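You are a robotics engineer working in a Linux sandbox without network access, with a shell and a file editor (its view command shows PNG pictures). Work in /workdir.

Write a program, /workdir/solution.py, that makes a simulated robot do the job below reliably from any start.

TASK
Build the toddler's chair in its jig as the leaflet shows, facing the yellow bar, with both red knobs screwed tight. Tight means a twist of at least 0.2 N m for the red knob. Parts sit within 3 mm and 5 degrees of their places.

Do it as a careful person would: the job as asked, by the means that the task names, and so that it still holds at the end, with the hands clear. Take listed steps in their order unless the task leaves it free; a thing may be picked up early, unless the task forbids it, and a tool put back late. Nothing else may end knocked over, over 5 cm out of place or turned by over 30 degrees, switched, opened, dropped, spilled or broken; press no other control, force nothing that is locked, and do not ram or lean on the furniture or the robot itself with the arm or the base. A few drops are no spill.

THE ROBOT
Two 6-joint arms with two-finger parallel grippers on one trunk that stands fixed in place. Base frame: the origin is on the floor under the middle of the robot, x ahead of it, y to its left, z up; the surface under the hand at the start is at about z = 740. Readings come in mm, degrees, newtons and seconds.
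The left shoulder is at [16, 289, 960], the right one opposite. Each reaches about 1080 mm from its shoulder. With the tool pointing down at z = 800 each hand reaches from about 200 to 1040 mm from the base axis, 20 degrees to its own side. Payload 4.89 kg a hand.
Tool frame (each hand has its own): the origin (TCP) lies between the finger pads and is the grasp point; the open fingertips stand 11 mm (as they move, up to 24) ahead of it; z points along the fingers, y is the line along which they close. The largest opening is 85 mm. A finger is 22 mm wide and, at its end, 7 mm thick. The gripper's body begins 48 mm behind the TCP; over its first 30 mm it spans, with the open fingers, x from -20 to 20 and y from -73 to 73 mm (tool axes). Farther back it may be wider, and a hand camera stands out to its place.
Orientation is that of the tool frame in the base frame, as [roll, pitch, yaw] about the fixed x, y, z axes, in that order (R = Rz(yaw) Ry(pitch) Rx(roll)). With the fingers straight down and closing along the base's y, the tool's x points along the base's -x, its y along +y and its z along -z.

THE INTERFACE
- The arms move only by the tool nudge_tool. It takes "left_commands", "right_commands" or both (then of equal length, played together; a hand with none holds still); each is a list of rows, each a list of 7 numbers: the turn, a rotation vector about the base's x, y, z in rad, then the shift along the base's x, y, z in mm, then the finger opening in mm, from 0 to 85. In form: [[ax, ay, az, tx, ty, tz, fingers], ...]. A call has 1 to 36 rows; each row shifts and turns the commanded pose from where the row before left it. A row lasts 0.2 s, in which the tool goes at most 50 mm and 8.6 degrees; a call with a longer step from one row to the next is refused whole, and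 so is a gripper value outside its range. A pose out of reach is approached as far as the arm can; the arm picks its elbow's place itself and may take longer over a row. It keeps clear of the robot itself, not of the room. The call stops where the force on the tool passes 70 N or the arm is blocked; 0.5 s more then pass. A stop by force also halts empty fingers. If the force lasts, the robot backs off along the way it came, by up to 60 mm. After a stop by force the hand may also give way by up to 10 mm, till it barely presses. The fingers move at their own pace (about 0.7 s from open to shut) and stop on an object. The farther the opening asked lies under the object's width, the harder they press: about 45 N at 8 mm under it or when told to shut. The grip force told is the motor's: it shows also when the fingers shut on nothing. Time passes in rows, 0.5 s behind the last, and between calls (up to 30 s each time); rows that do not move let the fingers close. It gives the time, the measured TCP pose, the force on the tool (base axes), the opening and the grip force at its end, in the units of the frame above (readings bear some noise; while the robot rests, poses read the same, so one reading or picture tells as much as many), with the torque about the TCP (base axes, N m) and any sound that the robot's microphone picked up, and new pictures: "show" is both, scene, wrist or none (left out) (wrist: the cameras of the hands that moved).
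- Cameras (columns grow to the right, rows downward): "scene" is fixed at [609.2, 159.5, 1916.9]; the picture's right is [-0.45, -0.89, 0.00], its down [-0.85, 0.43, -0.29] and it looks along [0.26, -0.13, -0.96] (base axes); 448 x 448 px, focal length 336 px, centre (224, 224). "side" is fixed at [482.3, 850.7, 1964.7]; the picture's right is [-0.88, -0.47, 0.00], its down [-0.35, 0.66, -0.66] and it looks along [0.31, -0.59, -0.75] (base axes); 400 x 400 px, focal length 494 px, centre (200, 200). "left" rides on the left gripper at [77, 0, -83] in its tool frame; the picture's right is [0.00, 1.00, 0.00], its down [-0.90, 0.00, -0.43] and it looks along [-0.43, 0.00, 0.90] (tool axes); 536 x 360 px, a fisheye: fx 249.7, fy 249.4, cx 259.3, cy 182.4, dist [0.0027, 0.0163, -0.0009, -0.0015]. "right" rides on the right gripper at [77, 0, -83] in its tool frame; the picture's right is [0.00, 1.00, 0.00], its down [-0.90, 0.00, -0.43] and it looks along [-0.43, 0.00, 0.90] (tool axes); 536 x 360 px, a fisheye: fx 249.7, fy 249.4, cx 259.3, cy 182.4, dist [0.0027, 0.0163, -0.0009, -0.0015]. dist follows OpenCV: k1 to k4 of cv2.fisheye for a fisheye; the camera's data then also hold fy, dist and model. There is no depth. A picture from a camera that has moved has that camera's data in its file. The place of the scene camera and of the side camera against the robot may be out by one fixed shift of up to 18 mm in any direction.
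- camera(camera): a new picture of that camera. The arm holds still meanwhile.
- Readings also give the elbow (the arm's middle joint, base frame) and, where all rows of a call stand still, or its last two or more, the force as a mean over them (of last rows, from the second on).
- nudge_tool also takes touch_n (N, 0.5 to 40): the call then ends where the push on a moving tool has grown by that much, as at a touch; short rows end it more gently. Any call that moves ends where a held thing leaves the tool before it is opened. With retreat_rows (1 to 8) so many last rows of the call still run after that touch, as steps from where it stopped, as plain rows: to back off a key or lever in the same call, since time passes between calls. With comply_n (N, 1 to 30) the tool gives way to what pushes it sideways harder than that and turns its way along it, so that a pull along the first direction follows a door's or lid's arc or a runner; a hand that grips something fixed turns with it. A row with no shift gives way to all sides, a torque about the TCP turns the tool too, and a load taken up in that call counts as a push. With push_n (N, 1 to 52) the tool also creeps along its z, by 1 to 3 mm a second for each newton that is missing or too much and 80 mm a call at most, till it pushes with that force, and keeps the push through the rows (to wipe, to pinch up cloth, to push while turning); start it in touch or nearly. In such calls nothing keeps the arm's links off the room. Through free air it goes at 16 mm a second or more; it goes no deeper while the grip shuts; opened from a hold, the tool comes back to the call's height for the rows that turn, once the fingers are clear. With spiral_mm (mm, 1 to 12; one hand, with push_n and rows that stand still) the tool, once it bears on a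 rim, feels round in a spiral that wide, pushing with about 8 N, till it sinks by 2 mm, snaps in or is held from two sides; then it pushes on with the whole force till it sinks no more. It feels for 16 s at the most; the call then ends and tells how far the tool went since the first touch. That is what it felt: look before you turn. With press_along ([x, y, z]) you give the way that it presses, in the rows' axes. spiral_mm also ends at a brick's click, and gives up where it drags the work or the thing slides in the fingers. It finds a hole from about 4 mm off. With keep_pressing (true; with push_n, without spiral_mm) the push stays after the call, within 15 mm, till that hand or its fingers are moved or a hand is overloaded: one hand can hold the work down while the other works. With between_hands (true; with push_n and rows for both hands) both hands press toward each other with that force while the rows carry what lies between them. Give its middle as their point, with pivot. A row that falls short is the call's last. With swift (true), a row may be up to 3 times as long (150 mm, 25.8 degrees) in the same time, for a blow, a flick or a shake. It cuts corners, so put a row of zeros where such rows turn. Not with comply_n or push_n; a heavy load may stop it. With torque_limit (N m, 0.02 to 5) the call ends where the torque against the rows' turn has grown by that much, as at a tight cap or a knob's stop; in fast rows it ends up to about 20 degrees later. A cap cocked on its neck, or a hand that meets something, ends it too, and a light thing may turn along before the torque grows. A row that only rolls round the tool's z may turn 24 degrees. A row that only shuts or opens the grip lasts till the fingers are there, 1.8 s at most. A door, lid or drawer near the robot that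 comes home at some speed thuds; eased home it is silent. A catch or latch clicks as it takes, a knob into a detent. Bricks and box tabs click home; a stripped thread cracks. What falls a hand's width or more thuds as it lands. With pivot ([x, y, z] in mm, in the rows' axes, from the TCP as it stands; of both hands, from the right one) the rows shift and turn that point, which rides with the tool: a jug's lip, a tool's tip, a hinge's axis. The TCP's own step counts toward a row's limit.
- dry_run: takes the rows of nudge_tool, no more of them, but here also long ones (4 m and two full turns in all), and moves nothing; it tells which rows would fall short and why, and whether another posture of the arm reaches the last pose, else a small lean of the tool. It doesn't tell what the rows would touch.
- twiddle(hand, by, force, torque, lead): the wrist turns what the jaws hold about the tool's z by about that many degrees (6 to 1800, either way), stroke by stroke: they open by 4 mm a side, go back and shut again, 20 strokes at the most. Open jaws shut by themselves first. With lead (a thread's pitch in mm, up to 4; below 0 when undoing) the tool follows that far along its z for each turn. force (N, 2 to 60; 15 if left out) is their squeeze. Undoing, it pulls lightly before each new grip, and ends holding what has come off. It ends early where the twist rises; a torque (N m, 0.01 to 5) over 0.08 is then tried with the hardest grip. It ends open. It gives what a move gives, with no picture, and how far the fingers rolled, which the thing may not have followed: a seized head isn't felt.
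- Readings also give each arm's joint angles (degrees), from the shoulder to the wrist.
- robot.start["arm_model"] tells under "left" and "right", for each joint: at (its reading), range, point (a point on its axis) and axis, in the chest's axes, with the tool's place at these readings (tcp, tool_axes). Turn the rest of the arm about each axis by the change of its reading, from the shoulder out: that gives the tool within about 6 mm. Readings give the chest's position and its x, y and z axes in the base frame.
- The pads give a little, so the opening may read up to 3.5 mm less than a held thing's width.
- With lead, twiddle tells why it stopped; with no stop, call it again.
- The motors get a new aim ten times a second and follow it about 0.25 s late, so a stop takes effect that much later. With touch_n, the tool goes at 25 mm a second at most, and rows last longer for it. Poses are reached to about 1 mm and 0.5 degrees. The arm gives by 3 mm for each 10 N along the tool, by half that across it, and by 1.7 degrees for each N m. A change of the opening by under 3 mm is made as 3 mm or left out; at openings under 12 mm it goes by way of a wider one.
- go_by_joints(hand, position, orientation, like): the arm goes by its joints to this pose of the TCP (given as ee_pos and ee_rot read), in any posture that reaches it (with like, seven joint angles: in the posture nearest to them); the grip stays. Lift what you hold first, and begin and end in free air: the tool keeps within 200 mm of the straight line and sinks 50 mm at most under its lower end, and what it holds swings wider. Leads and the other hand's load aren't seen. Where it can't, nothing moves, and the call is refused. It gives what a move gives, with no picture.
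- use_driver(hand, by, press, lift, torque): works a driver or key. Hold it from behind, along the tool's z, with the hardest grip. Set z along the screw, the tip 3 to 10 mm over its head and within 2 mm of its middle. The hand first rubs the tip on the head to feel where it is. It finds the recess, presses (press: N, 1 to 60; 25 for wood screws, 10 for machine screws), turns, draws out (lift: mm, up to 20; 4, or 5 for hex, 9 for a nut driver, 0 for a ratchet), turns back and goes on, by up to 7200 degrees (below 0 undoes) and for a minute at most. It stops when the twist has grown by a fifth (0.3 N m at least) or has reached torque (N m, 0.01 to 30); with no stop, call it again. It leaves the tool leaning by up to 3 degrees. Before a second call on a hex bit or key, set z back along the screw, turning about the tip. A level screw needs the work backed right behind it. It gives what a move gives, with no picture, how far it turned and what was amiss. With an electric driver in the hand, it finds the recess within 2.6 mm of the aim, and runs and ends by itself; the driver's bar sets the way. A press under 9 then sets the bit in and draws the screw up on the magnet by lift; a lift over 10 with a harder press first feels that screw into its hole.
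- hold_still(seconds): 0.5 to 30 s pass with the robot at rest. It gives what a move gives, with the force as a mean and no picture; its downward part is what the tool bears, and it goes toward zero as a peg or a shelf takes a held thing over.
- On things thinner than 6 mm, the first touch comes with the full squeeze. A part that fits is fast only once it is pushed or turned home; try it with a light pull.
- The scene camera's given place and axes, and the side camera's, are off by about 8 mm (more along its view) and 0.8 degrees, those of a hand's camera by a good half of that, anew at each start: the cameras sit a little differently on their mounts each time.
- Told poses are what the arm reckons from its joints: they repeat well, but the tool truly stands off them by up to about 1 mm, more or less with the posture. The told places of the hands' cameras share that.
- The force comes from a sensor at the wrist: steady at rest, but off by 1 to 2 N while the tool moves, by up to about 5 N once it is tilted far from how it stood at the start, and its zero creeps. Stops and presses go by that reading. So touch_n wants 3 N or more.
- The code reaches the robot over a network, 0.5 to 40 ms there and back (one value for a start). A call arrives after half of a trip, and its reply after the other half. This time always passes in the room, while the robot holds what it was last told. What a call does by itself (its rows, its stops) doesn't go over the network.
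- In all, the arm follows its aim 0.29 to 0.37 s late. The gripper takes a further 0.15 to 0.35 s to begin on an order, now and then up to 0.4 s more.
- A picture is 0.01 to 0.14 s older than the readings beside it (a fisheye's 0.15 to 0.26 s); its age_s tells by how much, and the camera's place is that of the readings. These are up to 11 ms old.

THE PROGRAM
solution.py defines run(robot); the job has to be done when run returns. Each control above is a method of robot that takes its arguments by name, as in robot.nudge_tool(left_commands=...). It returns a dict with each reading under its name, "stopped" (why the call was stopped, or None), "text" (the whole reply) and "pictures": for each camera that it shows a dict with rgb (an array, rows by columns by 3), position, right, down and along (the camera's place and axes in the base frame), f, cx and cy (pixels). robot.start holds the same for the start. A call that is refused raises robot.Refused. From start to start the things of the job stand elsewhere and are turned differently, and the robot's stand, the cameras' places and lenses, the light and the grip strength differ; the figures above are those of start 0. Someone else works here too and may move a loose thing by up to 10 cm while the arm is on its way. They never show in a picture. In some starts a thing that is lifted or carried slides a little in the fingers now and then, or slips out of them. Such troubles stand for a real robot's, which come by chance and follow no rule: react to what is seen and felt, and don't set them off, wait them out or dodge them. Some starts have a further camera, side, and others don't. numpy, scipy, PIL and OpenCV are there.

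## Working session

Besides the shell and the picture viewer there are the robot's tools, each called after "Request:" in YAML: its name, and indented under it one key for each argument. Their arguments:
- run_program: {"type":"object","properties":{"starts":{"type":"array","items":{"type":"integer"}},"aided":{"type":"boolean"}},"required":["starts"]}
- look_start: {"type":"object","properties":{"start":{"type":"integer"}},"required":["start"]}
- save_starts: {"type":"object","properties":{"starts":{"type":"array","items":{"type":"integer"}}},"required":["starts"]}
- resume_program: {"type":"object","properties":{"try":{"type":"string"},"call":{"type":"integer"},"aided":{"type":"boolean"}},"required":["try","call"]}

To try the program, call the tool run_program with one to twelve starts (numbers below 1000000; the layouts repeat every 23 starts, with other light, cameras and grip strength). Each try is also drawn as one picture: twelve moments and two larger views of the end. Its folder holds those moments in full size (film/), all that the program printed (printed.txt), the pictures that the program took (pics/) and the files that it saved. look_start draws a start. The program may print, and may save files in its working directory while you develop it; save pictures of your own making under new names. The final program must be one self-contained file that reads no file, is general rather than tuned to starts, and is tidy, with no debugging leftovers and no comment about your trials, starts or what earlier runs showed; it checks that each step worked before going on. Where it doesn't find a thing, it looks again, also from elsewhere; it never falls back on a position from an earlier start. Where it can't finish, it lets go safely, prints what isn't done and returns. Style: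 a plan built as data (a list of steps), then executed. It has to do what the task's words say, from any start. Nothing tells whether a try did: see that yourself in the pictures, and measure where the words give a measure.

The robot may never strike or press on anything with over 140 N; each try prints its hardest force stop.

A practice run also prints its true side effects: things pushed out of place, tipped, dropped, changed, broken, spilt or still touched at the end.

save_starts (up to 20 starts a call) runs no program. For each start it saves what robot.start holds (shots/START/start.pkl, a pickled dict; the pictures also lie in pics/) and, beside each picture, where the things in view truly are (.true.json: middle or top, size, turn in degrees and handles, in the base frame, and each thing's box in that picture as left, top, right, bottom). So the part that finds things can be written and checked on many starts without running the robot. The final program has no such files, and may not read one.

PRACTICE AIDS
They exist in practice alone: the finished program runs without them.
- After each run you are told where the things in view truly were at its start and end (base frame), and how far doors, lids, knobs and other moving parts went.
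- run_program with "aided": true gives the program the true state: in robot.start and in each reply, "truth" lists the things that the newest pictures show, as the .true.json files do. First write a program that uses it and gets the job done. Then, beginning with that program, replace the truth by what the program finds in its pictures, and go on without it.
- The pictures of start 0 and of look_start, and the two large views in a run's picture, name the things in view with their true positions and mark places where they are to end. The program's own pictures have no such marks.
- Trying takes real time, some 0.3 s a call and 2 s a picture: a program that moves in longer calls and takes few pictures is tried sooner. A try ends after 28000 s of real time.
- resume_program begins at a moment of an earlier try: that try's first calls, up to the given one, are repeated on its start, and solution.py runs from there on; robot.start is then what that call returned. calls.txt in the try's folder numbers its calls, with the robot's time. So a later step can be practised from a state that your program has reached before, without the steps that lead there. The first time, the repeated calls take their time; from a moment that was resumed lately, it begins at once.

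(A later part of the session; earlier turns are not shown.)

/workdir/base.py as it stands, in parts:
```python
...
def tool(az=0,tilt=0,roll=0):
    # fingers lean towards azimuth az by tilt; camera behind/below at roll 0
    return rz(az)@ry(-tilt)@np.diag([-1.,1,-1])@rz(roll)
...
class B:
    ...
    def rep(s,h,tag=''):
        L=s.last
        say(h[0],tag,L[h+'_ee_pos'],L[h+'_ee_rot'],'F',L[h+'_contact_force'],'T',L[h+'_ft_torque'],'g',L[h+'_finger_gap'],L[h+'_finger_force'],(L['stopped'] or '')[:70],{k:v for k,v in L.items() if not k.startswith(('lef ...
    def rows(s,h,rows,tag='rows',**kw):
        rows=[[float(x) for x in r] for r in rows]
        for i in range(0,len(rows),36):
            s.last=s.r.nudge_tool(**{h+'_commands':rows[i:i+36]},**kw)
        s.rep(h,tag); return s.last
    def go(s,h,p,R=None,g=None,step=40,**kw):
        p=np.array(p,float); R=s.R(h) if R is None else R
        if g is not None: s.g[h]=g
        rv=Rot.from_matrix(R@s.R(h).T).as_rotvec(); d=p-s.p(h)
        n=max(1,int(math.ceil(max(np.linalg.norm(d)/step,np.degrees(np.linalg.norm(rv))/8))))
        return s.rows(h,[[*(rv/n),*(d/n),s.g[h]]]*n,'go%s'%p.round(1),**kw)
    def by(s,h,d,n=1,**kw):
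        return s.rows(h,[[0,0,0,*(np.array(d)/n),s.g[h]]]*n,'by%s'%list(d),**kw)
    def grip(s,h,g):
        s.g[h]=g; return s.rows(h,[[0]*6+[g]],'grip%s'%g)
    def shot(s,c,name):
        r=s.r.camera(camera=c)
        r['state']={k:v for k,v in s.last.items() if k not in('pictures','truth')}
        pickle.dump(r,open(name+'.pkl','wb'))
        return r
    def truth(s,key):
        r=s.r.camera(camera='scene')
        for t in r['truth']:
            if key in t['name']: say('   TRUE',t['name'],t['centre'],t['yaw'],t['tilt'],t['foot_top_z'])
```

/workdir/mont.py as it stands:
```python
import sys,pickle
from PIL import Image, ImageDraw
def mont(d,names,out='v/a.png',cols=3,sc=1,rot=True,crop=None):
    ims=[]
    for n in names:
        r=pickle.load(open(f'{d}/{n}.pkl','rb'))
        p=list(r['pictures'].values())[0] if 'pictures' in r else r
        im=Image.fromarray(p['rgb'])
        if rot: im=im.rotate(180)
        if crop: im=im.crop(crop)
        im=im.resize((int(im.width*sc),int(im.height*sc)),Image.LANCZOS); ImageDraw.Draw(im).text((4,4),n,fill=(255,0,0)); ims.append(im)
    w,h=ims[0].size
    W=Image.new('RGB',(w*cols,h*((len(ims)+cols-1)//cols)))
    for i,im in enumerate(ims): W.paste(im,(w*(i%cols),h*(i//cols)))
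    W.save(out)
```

View /workdir/v/a.png

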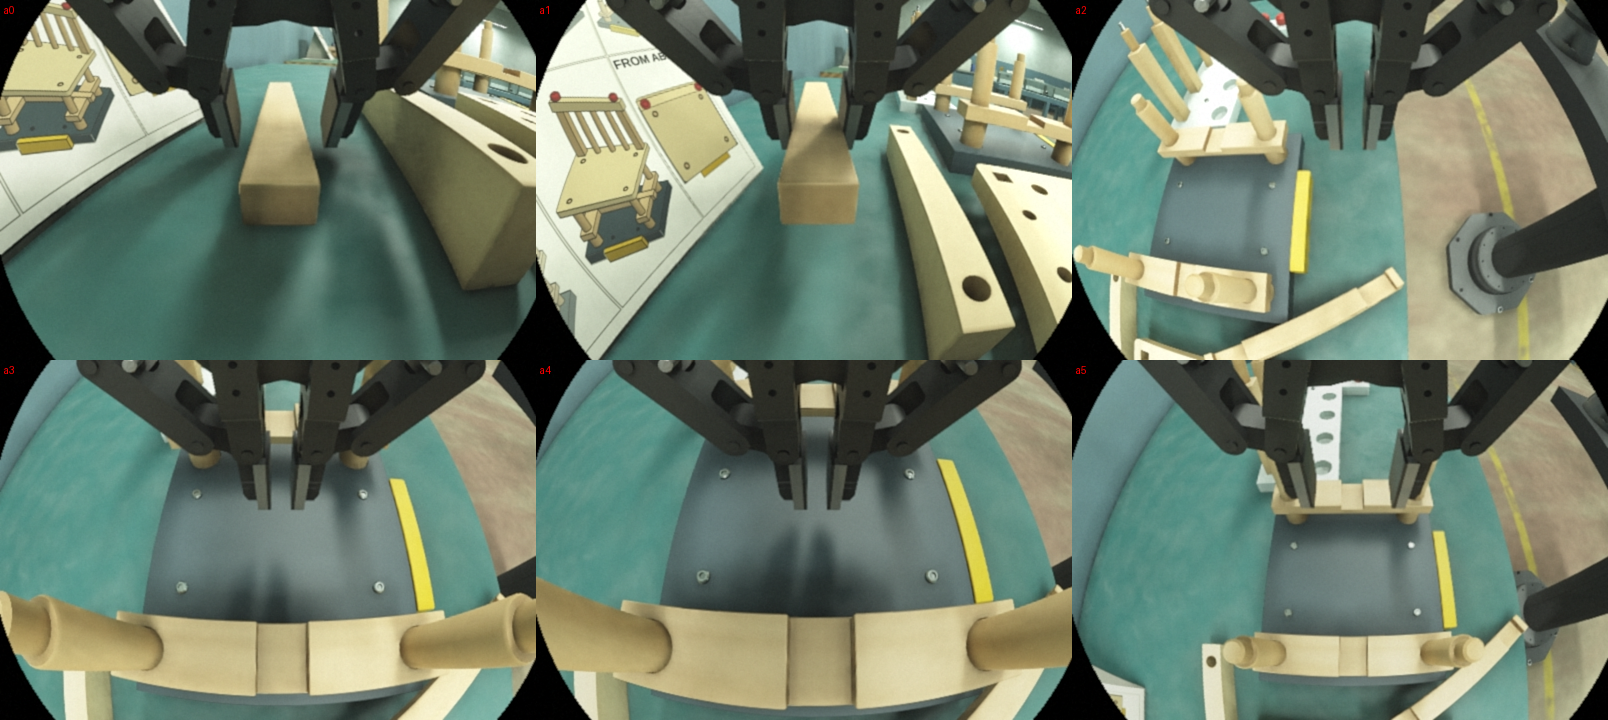

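```bash
cd /workdir; grep -A4 "by\[0, 0, 60\]" runs/009_start0/log.txt | cut -c1-250; sed -n 20,32p runs/009_start0/calls.txt
```

```text
l by[0, 0, 60] [1011.4, 246.8, 824.6] [180.0, 35.0, 105.0] F [-0.5, 0.6, -0.3] T [-0.04, -0.1, 0.03] g 24.0 44.7  
l go[850. 280. 900.] [849.5, 279.8, 900.2] [-179.9, 35.2, 90.2] F [-0.3, -0.5, -0.1] T [0.09, -0.07, 0.02] g 24.0 44.6  
l go[635.  60. 900.] [643.7, 68.9, 900.5] [180.0, 34.8, 90.1] F [-0.1, 0.5, -0.2] T [-0.11, -0.06, 0.0] g 10.4 0.1 stopped in row 8 (left hand): the held thing left the tool; the comman {'heard': 'thud'}
l go[635.  60. 775.] [634.6, 60.2, 775.4] [-179.8, 35.0, 90.0] F [-0.3, 0.8, 1.8] T [-0.05, -0.08, 0.06] g 10.4 0.0  
l by[0, 0, -14] [634.9, 60.4, 766.1] [-179.8, 34.9, 90.1] F [-0.5, 0.0, 2.0] T [0.03, -0.05, 0.01] g 10.4 0.0 stopped in row 5 (left hand): the force on the tool changed by as much 
20 23.6 s camera
21 25.3 s nudge_tool
22 27.5 s nudge_tool
23 28.8 s nudge_tool
24 30.2 s nudge_tool
25 31.4 s nudge_tool
26 32.7 s nudge_tool
27 33.9 s nudge_tool
28 35.6 s nudge_tool
29 37.0 s nudge_tool
30 38.4 s nudge_tool
31 38.5 s camera
32 40.1 s nudge_tool
```

```bash
cd /workdir; sed -i "s/say(h\[0\],tag,/say('%.0fs'%L['time'],h[0],tag,/" base.py
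cat base.py > solution.py; cat >> solution.py <<'E'
def run(robot):
    b=B(robot); h='left'; b.g[h]=10
    b.go(h,[850,280,960]); b.go(h,[635,60,960]); b.go(h,[635,60,775]);b.by(h,[0,0,-14],5,touch_n=6); b.grip(h,44); b.by(h,[0,0,80],4)
    b.go(h,[635,0,830],tool(-90,0)); b.go(h,[635,0,765],step=12); b.grip(h,10); b.by(h,[0,0,180],6); b.shot(h,'a2')
    b.go(h,[801.5,0,940]); b.go(h,[801.5,1,845]); b.shot(h,'a3'); b.by(h,[0,0,-28],10,touch_n=10); b.shot(h,'a4'); b.by(h,[0,0,0],3)
    b.grip(h,40); b.by(h,[0,0,130],5); b.shot(h,'a5'); b.truth('cross')
    b.go(h,[600,290,1000],tool(0,0))
    b.go('right',[660,20,900],tool(70,45))
    b.go(h,[600,290,900],tool(0,64,90),40)
    b.go(h,[650,290,800],step=20); b.go(h,[655,290,779.5],step=10); b.shot(h,'s0')
    b.go(h,[690,290,779.5],step=5,touch_n=4); b.shot('right','s1')
    # lift and level about the contact point
    n=12; rv=np.radians([0,-12,0])/n
    b.rows(h,[[*rv,5/n,0,45/n,40]]*n,'lift',pivot=[-10,0,-17]); b.shot('right','s2'); b.truth('seat')
    b.grip(h,0); b.shot('right','s3'); b.truth('seat')
    rv=np.radians([0,-14,0])/n
    b.rows(h,[[*rv,0,0,20/n,0]]*n,'level'); b.by(h,[0,0,0],3); b.shot('right','s4'); b.shot(h,'s5'); b.truth('seat')
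    b.by(h,[0,0,90],8); robot.hold_still(seconds=10); b.by(h,[0,0,0],3);  b.shot('right','s6'); b.truth('seat')
E
```

```text
(no output)
```

Request:
resume_program:
  try: "009_start0"
  call: 145
  aided: true

```text
start 0: the program ran to its end; ended at 274 s after 45 calls; force stops 0; side effects: chair seat is still touched; picture: runs/010_start0/film.png
truly, at the start (base frame, mm): turned chair leg middle [844.0, -168.0, 823.0], turned -90.0 degrees; turned chair leg middle [844.0, -234.0, 823.0], turned -90.0 degrees; turned chair leg middle [844.0, -300.0, 823.0], turned -90.0 degrees; turned chair leg middle [844.0, -366.0, 823.0], turned -90.0 degrees; bored side stretcher middle [659.0, -227.0, 748.0], turned -60.0 degrees; bored side stretcher middle [662.0, -388.0, 748.0], turned -20.0 degrees; notched cross stretcher middle [1027.0, 189.0, 748.0], turned -75.0 degrees; bored chair seat middle [790.0, 290.0, 770.0], turned -90.0 degrees; square back post middle [916.0, -168.0, 852.0], turned -90.0 degrees; square back post middle [916.0, -234.0, 852.0], turned -90.0 degrees; round back spindle middle [916.0, -305.0, 837.0], turned -90.0 degrees; round back spindle middle [916.0, -367.0, 837.0], turned -90.0 degrees; round back spindle middle [916.0, -429.0, 837.0], turned -90.0 degrees; thick top rail middle [944.0, 200.0, 757.0], turned -83.0 degrees; red knob middle [828.0, -443.0, 774.0], turned -89.0 degrees; red knob middle [784.0, -432.0, 774.0], turned -90.0 degrees
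truly, at the end (base frame, mm): turned chair leg middle [870.0, 85.0, 821.0], turned -65.0 degrees; turned chair leg middle [870.0, -85.0, 821.0], turned -65.0 degrees; turned chair leg middle [730.0, 85.0, 821.0], turned -65.0 degrees; turned chair leg middle [730.0, -85.0, 821.0], turned -65.0 degrees; bored side stretcher middle [800.0, -85.0, 804.0], turned 0.0 degrees; bored side stretcher middle [800.0, 85.0, 804.0], turned 0.0 degrees; notched cross stretcher middle [800.0, 0.0, 804.0], turned -90.0 degrees; bored chair seat middle [804.0, 290.0, 936.0], turned -90.0 degrees; square back post middle [916.0, -168.0, 852.0], turned -90.0 degrees; square back post middle [916.0, -234.0, 852.0], turned -90.0 degrees; round back spindle middle [916.0, -305.0, 837.0], turned -90.0 degrees; round back spindle middle [916.0, -367.0, 837.0], turned -90.0 degrees; round back spindle middle [916.0, -429.0, 837.0], turned -90.0 degrees; thick top rail middle [944.0, 200.0, 757.0], turned -83.0 degrees; red knob middle [828.0, -443.0, 774.0], turned -89.0 degrees; red knob middle [784.0, -432.0, 774.0], turned -90.0 degrees
```

```bash
cd /workdir; d=$(ls -d runs/* | tail -1); echo $d; tail -n +11 $d/log.txt | cut -c1-170; tail -1 $d/calls.txt; python3 -c "
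from mont import *
mont('$d',['a3','a5','s0','s1','s2','s3','s4','s5','s6'],'v/a.png',3,1)"
```

```text
runs/010_start0
226s l go[801.5   0.  940. ] [801.3, 0.9, 940.1] [-179.8, -0.1, 90.1] F [-0.3, 0.2, -0.8] T [-0.04, -0.07, 0.01] g 24.0 44.7  
227s l go[801.5   1.  845. ] [802.6, 0.5, 845.0] [-179.9, -0.1, 90.1] F [0.3, 0.1, 0.1] T [-0.03, 0.01, 0.0] g 24.0 44.4  
230s l by[0, 0, -28] [801.9, 0.2, 827.2] [179.9, -0.3, 89.9] F [0.1, 0.0, -1.2] T [0.01, 0.06, -0.02] g 24.0 44.7 stopped in row 10 (left hand): the force on the tool cha
231s l by[0, 0, 0] [801.9, 0.2, 827.2] [-179.9, 0.1, 89.9] F [-0.1, -0.2, -0.4] T [0.02, 0.02, -0.01] g 24.0 45.0  
232s l grip40 [801.9, 0.2, 827.3] [-179.9, 0.1, 89.9] F [0.4, 0.0, 0.2] T [-0.01, 0.02, 0.02] g 40.0 0.0  
234s l by[0, 0, 130] [802.1, 0.4, 957.1] [-179.9, 0.1, 89.9] F [0.3, -0.3, -0.7] T [0.03, 0.02, 0.0] g 40.0 0.0  
   TRUE notched cross stretcher [800.0, 0.0, 804.0] -90.0 0 [796.0, 812.0]
237s l go[ 600.  290. 1000.] [600.3, 290.0, 1000.5] [-180.0, -0.2, 179.9] F [0.0, -0.2, -0.2] T [0.03, -0.03, 0.0] g 40.0 0.1  
240s r go[660.  20. 900.] [659.1, 20.4, 900.9] [-179.7, 44.7, -109.7] F [-0.1, 1.9, 0.2] T [-0.19, -0.03, -0.07] g 56.4 0.1  
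244s l go[600. 290. 900.] [598.5, 289.4, 900.4] [116.1, 0.4, 90.1] F [-0.9, 0.4, 1.7] T [-0.01, 0.14, 0.0] g 40.0 0.1  
246s l go[650. 290. 800.] [650.2, 290.3, 799.0] [116.1, 0.6, 90.1] F [-0.5, 0.7, 1.7] T [-0.03, 0.17, -0.05] g 40.0 0.0  
247s l go[655.  290.  779.5] [655.5, 290.2, 780.0] [116.1, 0.6, 90.1] F [-0.7, 0.8, 1.8] T [-0.03, 0.17, -0.04] g 40.0 0.1  
249s l go[690.  290.  779.5] [689.9, 290.2, 779.6] [116.1, 0.6, 90.1] F [-0.9, 0.6, 1.8] T [-0.04, 0.15, -0.04] g 40.0 0.0  
252s l lift [690.9, 289.9, 826.6] [104.0, 0.2, 90.0] F [-0.5, 0.3, -0.8] T [0.02, 0.22, -0.01] g 40.0 1.3  
   TRUE bored chair seat [796.0, 290.0, 789.0] -90.0 13 [756.0, 822.0]
254s l grip0 [691.1, 290.1, 826.9] [105.0, 0.2, 90.0] F [-0.7, 0.8, 1.7] T [-0.02, 0.76, -0.05] g 15.9 44.7  
   TRUE bored chair seat [800.0, 290.0, 796.0] -90.0 16 [758.0, 834.0]
257s l level [690.6, 289.8, 848.0] [90.2, 0.5, 90.0] F [-0.8, 1.1, -3.3] T [0.03, 0.89, -0.1] g 15.9 44.6  
259s l by[0, 0, 0] [690.7, 289.8, 848.0] [90.3, 0.4, 90.0] F [-0.6, 1.4, -3.5] T [0.03, 0.87, -0.14] g 15.9 44.8  
   TRUE bored chair seat [804.0, 290.0, 846.0] -90.0 1 [835.0, 857.0]
262s l by[0, 0, 90] [690.7, 290.4, 936.4] [89.6, 0.2, 90.0] F [-0.7, 0.8, -3.2] T [0.03, 0.89, -0.05] g 15.9 44.8  
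274s l by[0, 0, 0] [690.7, 290.4, 936.5] [89.6, 0.2, 90.0] F [-0.4, 0.9, -3.1] T [0.03, 0.9, -0.05] g 15.9 44.3  
   TRUE bored chair seat [804.0, 290.0, 936.0] -90.0 1 [926.0, 945.0]
190 273.7 s camera
```

View /workdir/v/a.png

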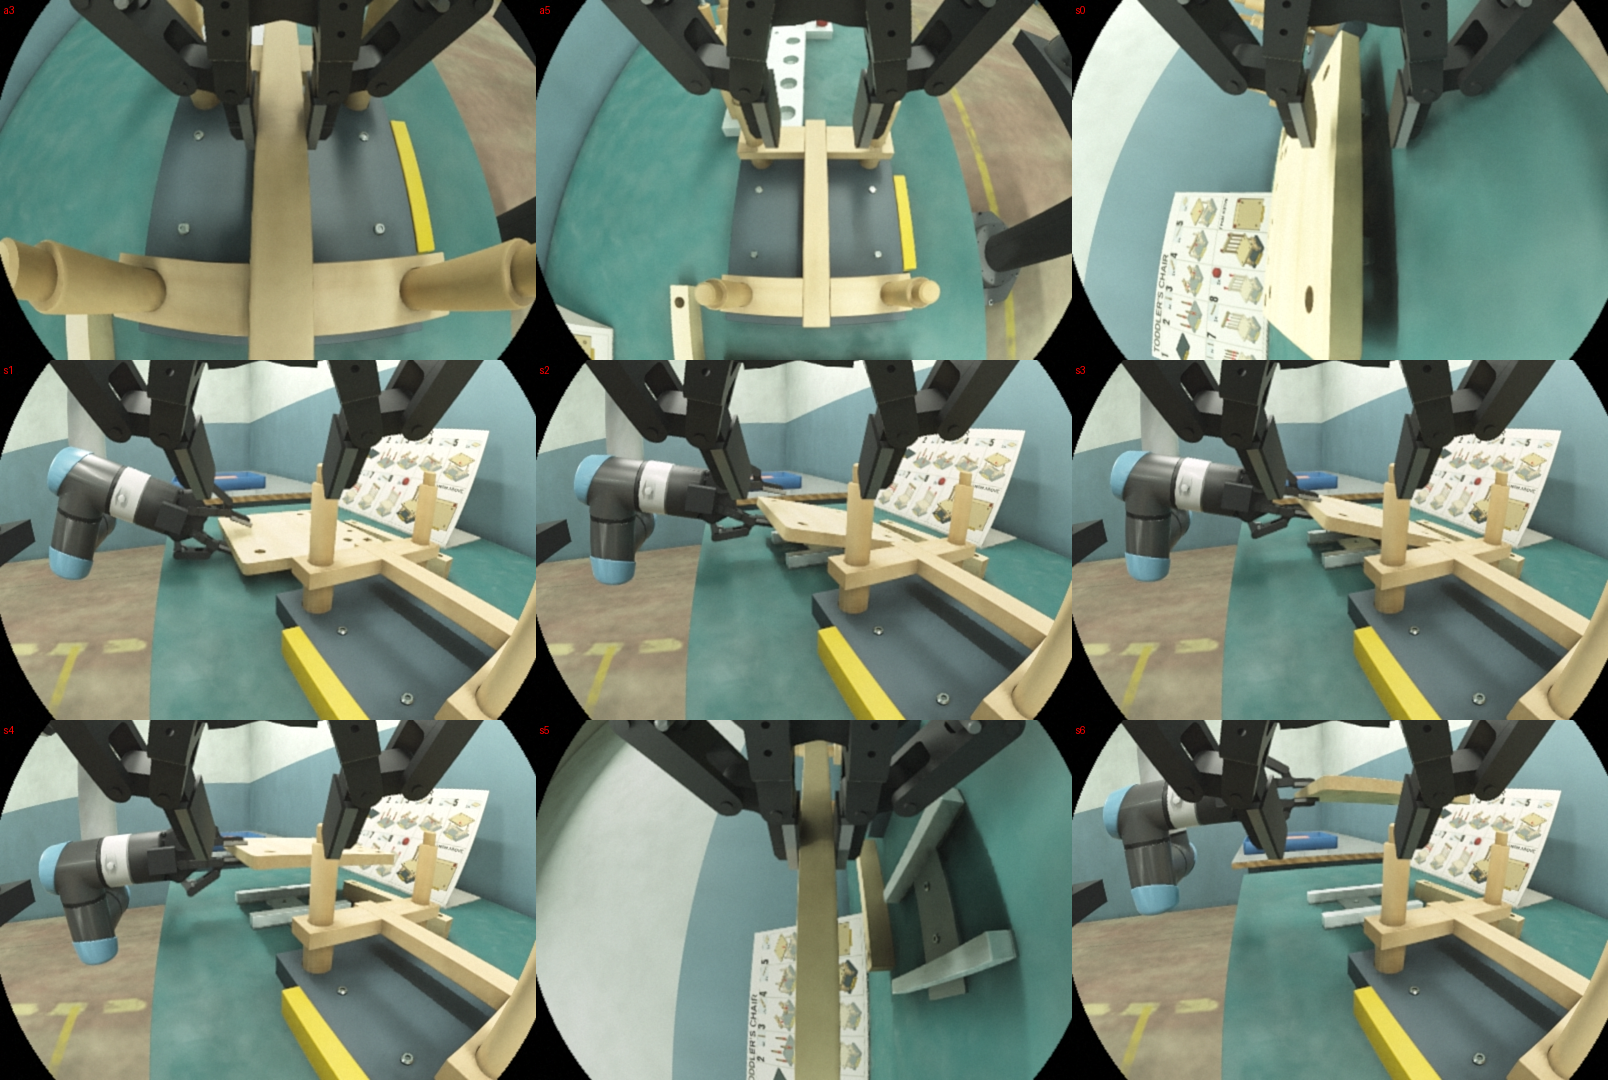

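```bash
cd /workdir && ls && ls src runs && cat base.py && cat src/a_geom.py
```

```text
base.py
dev.py
dimfit.py
geo1.py
geo2.py
lib.py
m0.pkl
mont.py
pics
runs
shots
solution.py
src
start0
tr.py
v
runs:
003_start22
004_start0
005_start0
006_start0
007_start0
008_start0
009_start0
010_start0

src:
a_geom.py
b_parts.py
c_vision.py
import numpy as np, pickle, math
from scipy.spatial.transform import Rotation as Rot
def rpy(a): return Rot.from_euler('xyz',a,degrees=True).as_matrix()
def rz(a): return Rot.from_euler('z',a,degrees=True).as_matrix()
def ry(a): return Rot.from_euler('y',a,degrees=True).as_matrix()
def rx(a): return Rot.from_euler('x',a,degrees=True).as_matrix()
def tool(az=0,tilt=0,roll=0):
    # fingers lean towards azimuth az by tilt; camera behind/below at roll 0
    return rz(az)@ry(-tilt)@np.diag([-1.,1,-1])@rz(roll)
LOG=open('log.txt','w')
def say(*a): LOG.write(' '.join(str(x) for x in a)+'\n'); LOG.flush()
class B:
    def __init__(s,robot):
        s.r=robot; s.last=robot.start; s.n=0
        s.g={h:min(85.,robot.start.get(h+'_finger_gap',85)) for h in ('left','right')}
    def p(s,h): return np.array(s.last[h+'_ee_pos'],float)
    def R(s,h): return rpy(s.last[h+'_ee_rot'])
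    def rep(s,h,tag=''):
        L=s.last
        say('%.0fs'%L['time'],h[0],tag,L[h+'_ee_pos'],L[h+'_ee_rot'],'F',L[h+'_contact_force'],'T',L[h+'_ft_torque'],'g',L[h+'_finger_gap'],L[h+'_finger_force'],(L['stopped'] or '')[:70],{k:v for k,v in L.items() if not k.startswith(('left','right','chest','t','pic','stop'))} or '')
    def rows(s,h,rows,tag='rows',**kw):
        rows=[[float(x) for x in r] for r in rows]
        for i in range(0,len(rows),36):
            s.last=s.r.nudge_tool(**{h+'_commands':rows[i:i+36]},**kw)
        s.rep(h,tag); return s.last
    def go(s,h,p,R=None,g=None,step=40,**kw):
        p=np.array(p,float); R=s.R(h) if R is None else R
        if g is not None: s.g[h]=g
        rv=Rot.from_matrix(R@s.R(h).T).as_rotvec(); d=p-s.p(h)
        n=max(1,int(math.ceil(max(np.linalg.norm(d)/step,np.degrees(np.linalg.norm(rv))/8))))
        return s.rows(h,[[*(rv/n),*(d/n),s.g[h]]]*n,'go%s'%p.round(1),**kw)
    def by(s,h,d,n=1,**kw):
        return s.rows(h,[[0,0,0,*(np.array(d)/n),s.g[h]]]*n,'by%s'%list(d),**kw)
    def grip(s,h,g):
        s.g[h]=g; return s.rows(h,[[0]*6+[g]],'grip%s'%g)
    def shot(s,c,name):
        r=s.r.camera(camera=c)
        r['state']={k:v for k,v in s.last.items() if k not in('pictures','truth')}
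        pickle.dump(r,open(name+'.pkl','wb'))
        return r
    def truth(s,key):
        r=s.r.camera(camera='scene')
        for t in r['truth']:
            if key in t['name']: say('   TRUE',t['name'],t['centre'],t['yaw'],t['tilt'],t['foot_top_z'])
import itertools
import math

import cv2
import numpy as np
from scipy.spatial.transform import Rotation

# ---------------------------------------------------------------------------
# Poses (4 x 4 matrices, millimetres and degrees)
# ---------------------------------------------------------------------------

HANDS = ("left", "right")
UP = np.array([0.0, 0.0, 1.0])


def frame(position=(0, 0, 0), axes=None):
    pose = np.eye(4)
    pose[:3, 3] = position
    if axes is not None:
        pose[:3, :3] = axes
    return pose


def shift(x=0.0, y=0.0, z=0.0):
    return frame((x, y, z))


def turn(axis, degrees):
    i, j = {"x": (1, 2), "y": (2, 0), "z": (0, 1)}[axis]
    c, s = math.cos(math.radians(degrees)), math.sin(math.radians(degrees))
    pose = np.eye(4)
    pose[i, i], pose[i, j], pose[j, i], pose[j, j] = c, -s, s, c
    return pose


def inverse(pose):
    return frame(-pose[:3, :3].T @ pose[:3, 3], pose[:3, :3].T)


def apply(pose, points):
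    return np.asarray(points, float) @ pose[:3, :3].T + pose[:3, 3]


def twist(step):
    """The pose of a shift (mm) and a rotation vector (rad)."""
    return frame(step[:3], Rotation.from_rotvec(step[3:]).as_matrix())


def rotation_between(start, end):
    return Rotation.from_matrix(end[:3, :3] @ start[:3, :3].T).as_rotvec()


def gap_between(a, b):
    """Distance and angle between two poses."""
    return np.linalg.norm(a[:3, 3] - b[:3, 3]), math.degrees(np.linalg.norm(rotation_between(a, b)))


def blend(start, end, share):
    axes = Rotation.from_rotvec(share * rotation_between(start, end)).as_matrix() @ start[:3, :3]
    return frame(start[:3, 3] + share * (end[:3, 3] - start[:3, 3]), axes)


def heading(pose):
    return math.degrees(math.atan2(pose[1, 0], pose[0, 0]))


def lean(pose):
    return math.degrees(math.acos(min(1.0, max(-1.0, pose[2, 2]))))


def wrap(degrees, period=360.0):
    return (degrees + period / 2) % period - period / 2


def unit(vectors):
    return vectors / (np.linalg.norm(vectors, axis=-1, keepdims=True) + 1e-12)


def tool_pose(position, azimuth=0.0, tilt=0.0, roll=0.0):
    """Fingers leaning by tilt from straight down towards azimuth; at roll 0 the camera trails."""
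    return frame(position) @ turn("z", azimuth) @ turn("y", 180 - tilt) @ turn("z", roll)


# ---------------------------------------------------------------------------
# Shapes, made of boxes and cylinders
# ---------------------------------------------------------------------------

WOOD, TABLE, GREY, WHITE, YELLOW, RED, BLACK, PAD, METAL, HOLE, UNKNOWN = range(11)
COLOURS = np.array([
    (240, 220, 165), (80, 140, 125), (105, 118, 124), (225, 228, 225), (240, 220, 70), (200, 60, 55),
    (42, 42, 38), (60, 60, 56), (150, 155, 155), (45, 45, 40), (0, 0, 0)], float)


class Solid:
    def __init__(self, pose, half, material, is_round=False, edges=True):
        self.pose, self.half, self.material = pose, np.array(half, float), material
        self.is_round, self.edges = is_round, edges


def box(x, y, z, material=WOOD, edges=True):
    """A box from its ranges; a single number is a width about zero."""
    ranges = np.array([(-r / 2, r / 2) if np.isscalar(r) else sorted(r) for r in (x, y, z)], float)
    return Solid(frame(ranges.mean(1)), (ranges[:, 1] - ranges[:, 0]) / 2, material, False, edges)


def rod(diameter, z, at=(0, 0), material=WOOD, edges=True):
    half = (diameter / 2, diameter / 2, abs(z[1] - z[0]) / 2)
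    return Solid(shift(at[0], at[1], (z[0] + z[1]) / 2), half, material, True, edges)


class Shape:
    def __init__(self, solids, holes=()):
        self.solids, self.holes = list(solids), list(holes)
        self._skin = None

    def edge_samples(self, eye, spacing):
        """Points and tangents on all edges and on the outlines of round sides as seen from eye."""
        points, tangents = [], []
        for solid in self.solids + self.holes:
            if not solid.edges:
                continue
            p, t = [], []
            if solid.is_round:
                radius, height = solid.half[0], solid.half[2]
                count = max(12, int(2 * math.pi * radius / spacing * 1.5))
                a = np.arange(count) * 2 * math.pi / count
                for z in (-height, height) if solid.edges != "sides" else ():
                    p.append(np.c_[radius * np.cos(a), radius * np.sin(a), np.full(count, z)])
                    t.append(np.c_[-np.sin(a), np.cos(a), np.zeros(count)])
                local = apply(inverse(solid.pose), eye)
                away = math.hypot(local[0], local[1])
                if solid.material != HOLE and away > radius * 1.05:
                    z = spread(height, spacing)
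                    for side in (-1, 1):
                        a = math.atan2(local[1], local[0]) + side * math.acos(radius / away)
                        p.append(np.c_[np.tile([radius * math.cos(a), radius * math.sin(a)], (len(z), 1)), z])
                        t.append(np.tile(UP, (len(z), 1)))
            else:
                for axis in range(3):
                    along = spread(solid.half[axis], spacing)
                    for signs in itertools.product((-1, 1), repeat=2):
                        line = np.tile(solid.half * np.insert(signs, axis, 0), (len(along), 1))
                        line[:, axis] = along
                        p.append(line)
                        t.append(np.tile(np.eye(3)[axis], (len(along), 1)))
            if p:
                points.append(apply(solid.pose, np.vstack(p)))
                tangents.append(np.vstack(t) @ solid.pose[:3, :3].T)
        return np.vstack(points), np.vstack(tangents)

    def skin(self):
        """Points on the surface, for clearance checks."""
        if self._skin is None:
            points = []
            for solid in self.solids:
                hx, hy, hz = solid.half
                levels = np.linspace(-hz, hz, 2 + int(hz / 7))
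                if solid.is_round:
                    count = 6 + int(hx / 2)
                    a = np.arange(count) * 2 * math.pi / count
                    ring = np.c_[hx * np.cos(a), hx * np.sin(a)]
                else:
                    xs, ys = np.linspace(-hx, hx, 2 + int(hx / 7)), np.linspace(-hy, hy, 2 + int(hy / 7))
                    ring = np.array([(x, y) for x in xs for y in ys if abs(x) == hx or abs(y) == hy])
                points.append(apply(solid.pose, [(x, y, z) for x, y in ring for z in levels]))
            self._skin = np.vstack(points)
        return self._skin


def spread(half, spacing):
    """Sample positions along an edge, kept off its corners."""
    count = max(1, int(round((2 * half - 2) / spacing)))
    return ((np.arange(count) + 0.5) / count * 2 - 1) * max(half - 1, 0)


class Thing:
    """A shape with a pose: in the base frame, or in the tool frame of the hand that holds it."""

    def __init__(self, kind, shape, pose, hand=None):
        self.kind, self.shape, self.pose, self.hand = kind, shape, pose, hand
        self.placed = False


class Solids:
    """The solids of several (thing, pose) pairs as arrays, for rays and distances."""

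    def __init__(self, posed, holes=False):
        rows = [(index, pose @ s.pose, s) for index, (thing, pose) in enumerate(posed)
                for s in (thing.shape.holes if holes else thing.shape.solids)]
        poses = np.array([r[1] for r in rows]).reshape(-1, 4, 4)
        self.owner = np.array([r[0] for r in rows], int)
        self.axes, self.centre = poses[:, :3, :3], poses[:, :3, 3]
        self.half = np.array([r[2].half for r in rows]).reshape(-1, 3)
        self.is_round = np.array([r[2].is_round for r in rows], bool)
        self.material = np.array([r[2].material for r in rows], int)

    def distances(self, points, which=slice(None)):
        """Signed distance of every point to every chosen solid, as solids by points."""
        axes, half = self.axes[which], self.half[which]
        local = np.abs((points[None] - self.centre[which][:, None]) @ axes)
        is_round = self.is_round[which]
        local[is_round, :, 0] = np.hypot(local[is_round, :, 0], local[is_round, :, 1])
        local[is_round, :, 1] = -1e3
        over = local - half[:, None]
        outside = np.maximum(over, 0)
        return np.sqrt(np.einsum("spk,spk->sp", outside, outside)) + np.minimum(over.max(2), 0)

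    def cast(self, eye, rays):
        """For each ray: distance of the first hit, its solid (-1 for none) and how far the face looks up."""
        best, index, facing = np.full(len(rays), np.inf), np.full(len(rays), -1), np.zeros(len(rays))
        towards = self.centre - eye
        ahead = rays @ towards.T
        size = np.einsum("sk,sk->s", self.half, self.half)
        near = np.einsum("sk,sk->s", towards, towards) - np.maximum(ahead, 0) ** 2 < size
        for s in np.flatnonzero(near.any(0)):
            which = np.flatnonzero(near[:, s])
            origin, d = -towards[s] @ self.axes[s], rays[which] @ self.axes[s]
            d[np.abs(d) < 1e-9] = 1e-9
            t0, t1 = (-self.half[s] - origin) / d, (self.half[s] - origin) / d
            enter, leave = np.minimum(t0, t1), np.maximum(t0, t1)
            if self.is_round[s]:
                a, b = d[:, 0] ** 2 + d[:, 1] ** 2, d[:, :2] @ origin[:2]
                disc = b * b - a * (origin[:2] @ origin[:2] - self.half[s, 0] ** 2)
                root = np.sqrt(np.maximum(disc, 0))
                enter[:, :2] = np.where(disc > 0, (-b - root) / a, np.inf)[:, None]
                leave[:, :2] = ((-b + root) / a)[:, None]
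            face, t = enter.argmax(1), enter.max(1)
            hit = (t < leave.min(1)) & (t > 0) & (t < best[which])
            up = -np.sign(d[np.arange(len(d)), face]) * self.axes[s][2, face]
            if self.is_round[s]:
                side = (origin[:2] + np.where(hit, t, 0)[:, None] * d[:, :2]) @ self.axes[s][2, :2] / self.half[s, 0]
                up = np.where(face < 2, side, up)
            which = which[hit]
            best[which], index[which], facing[which] = t[hit], s, up[hit]
        return best, index, facing
```

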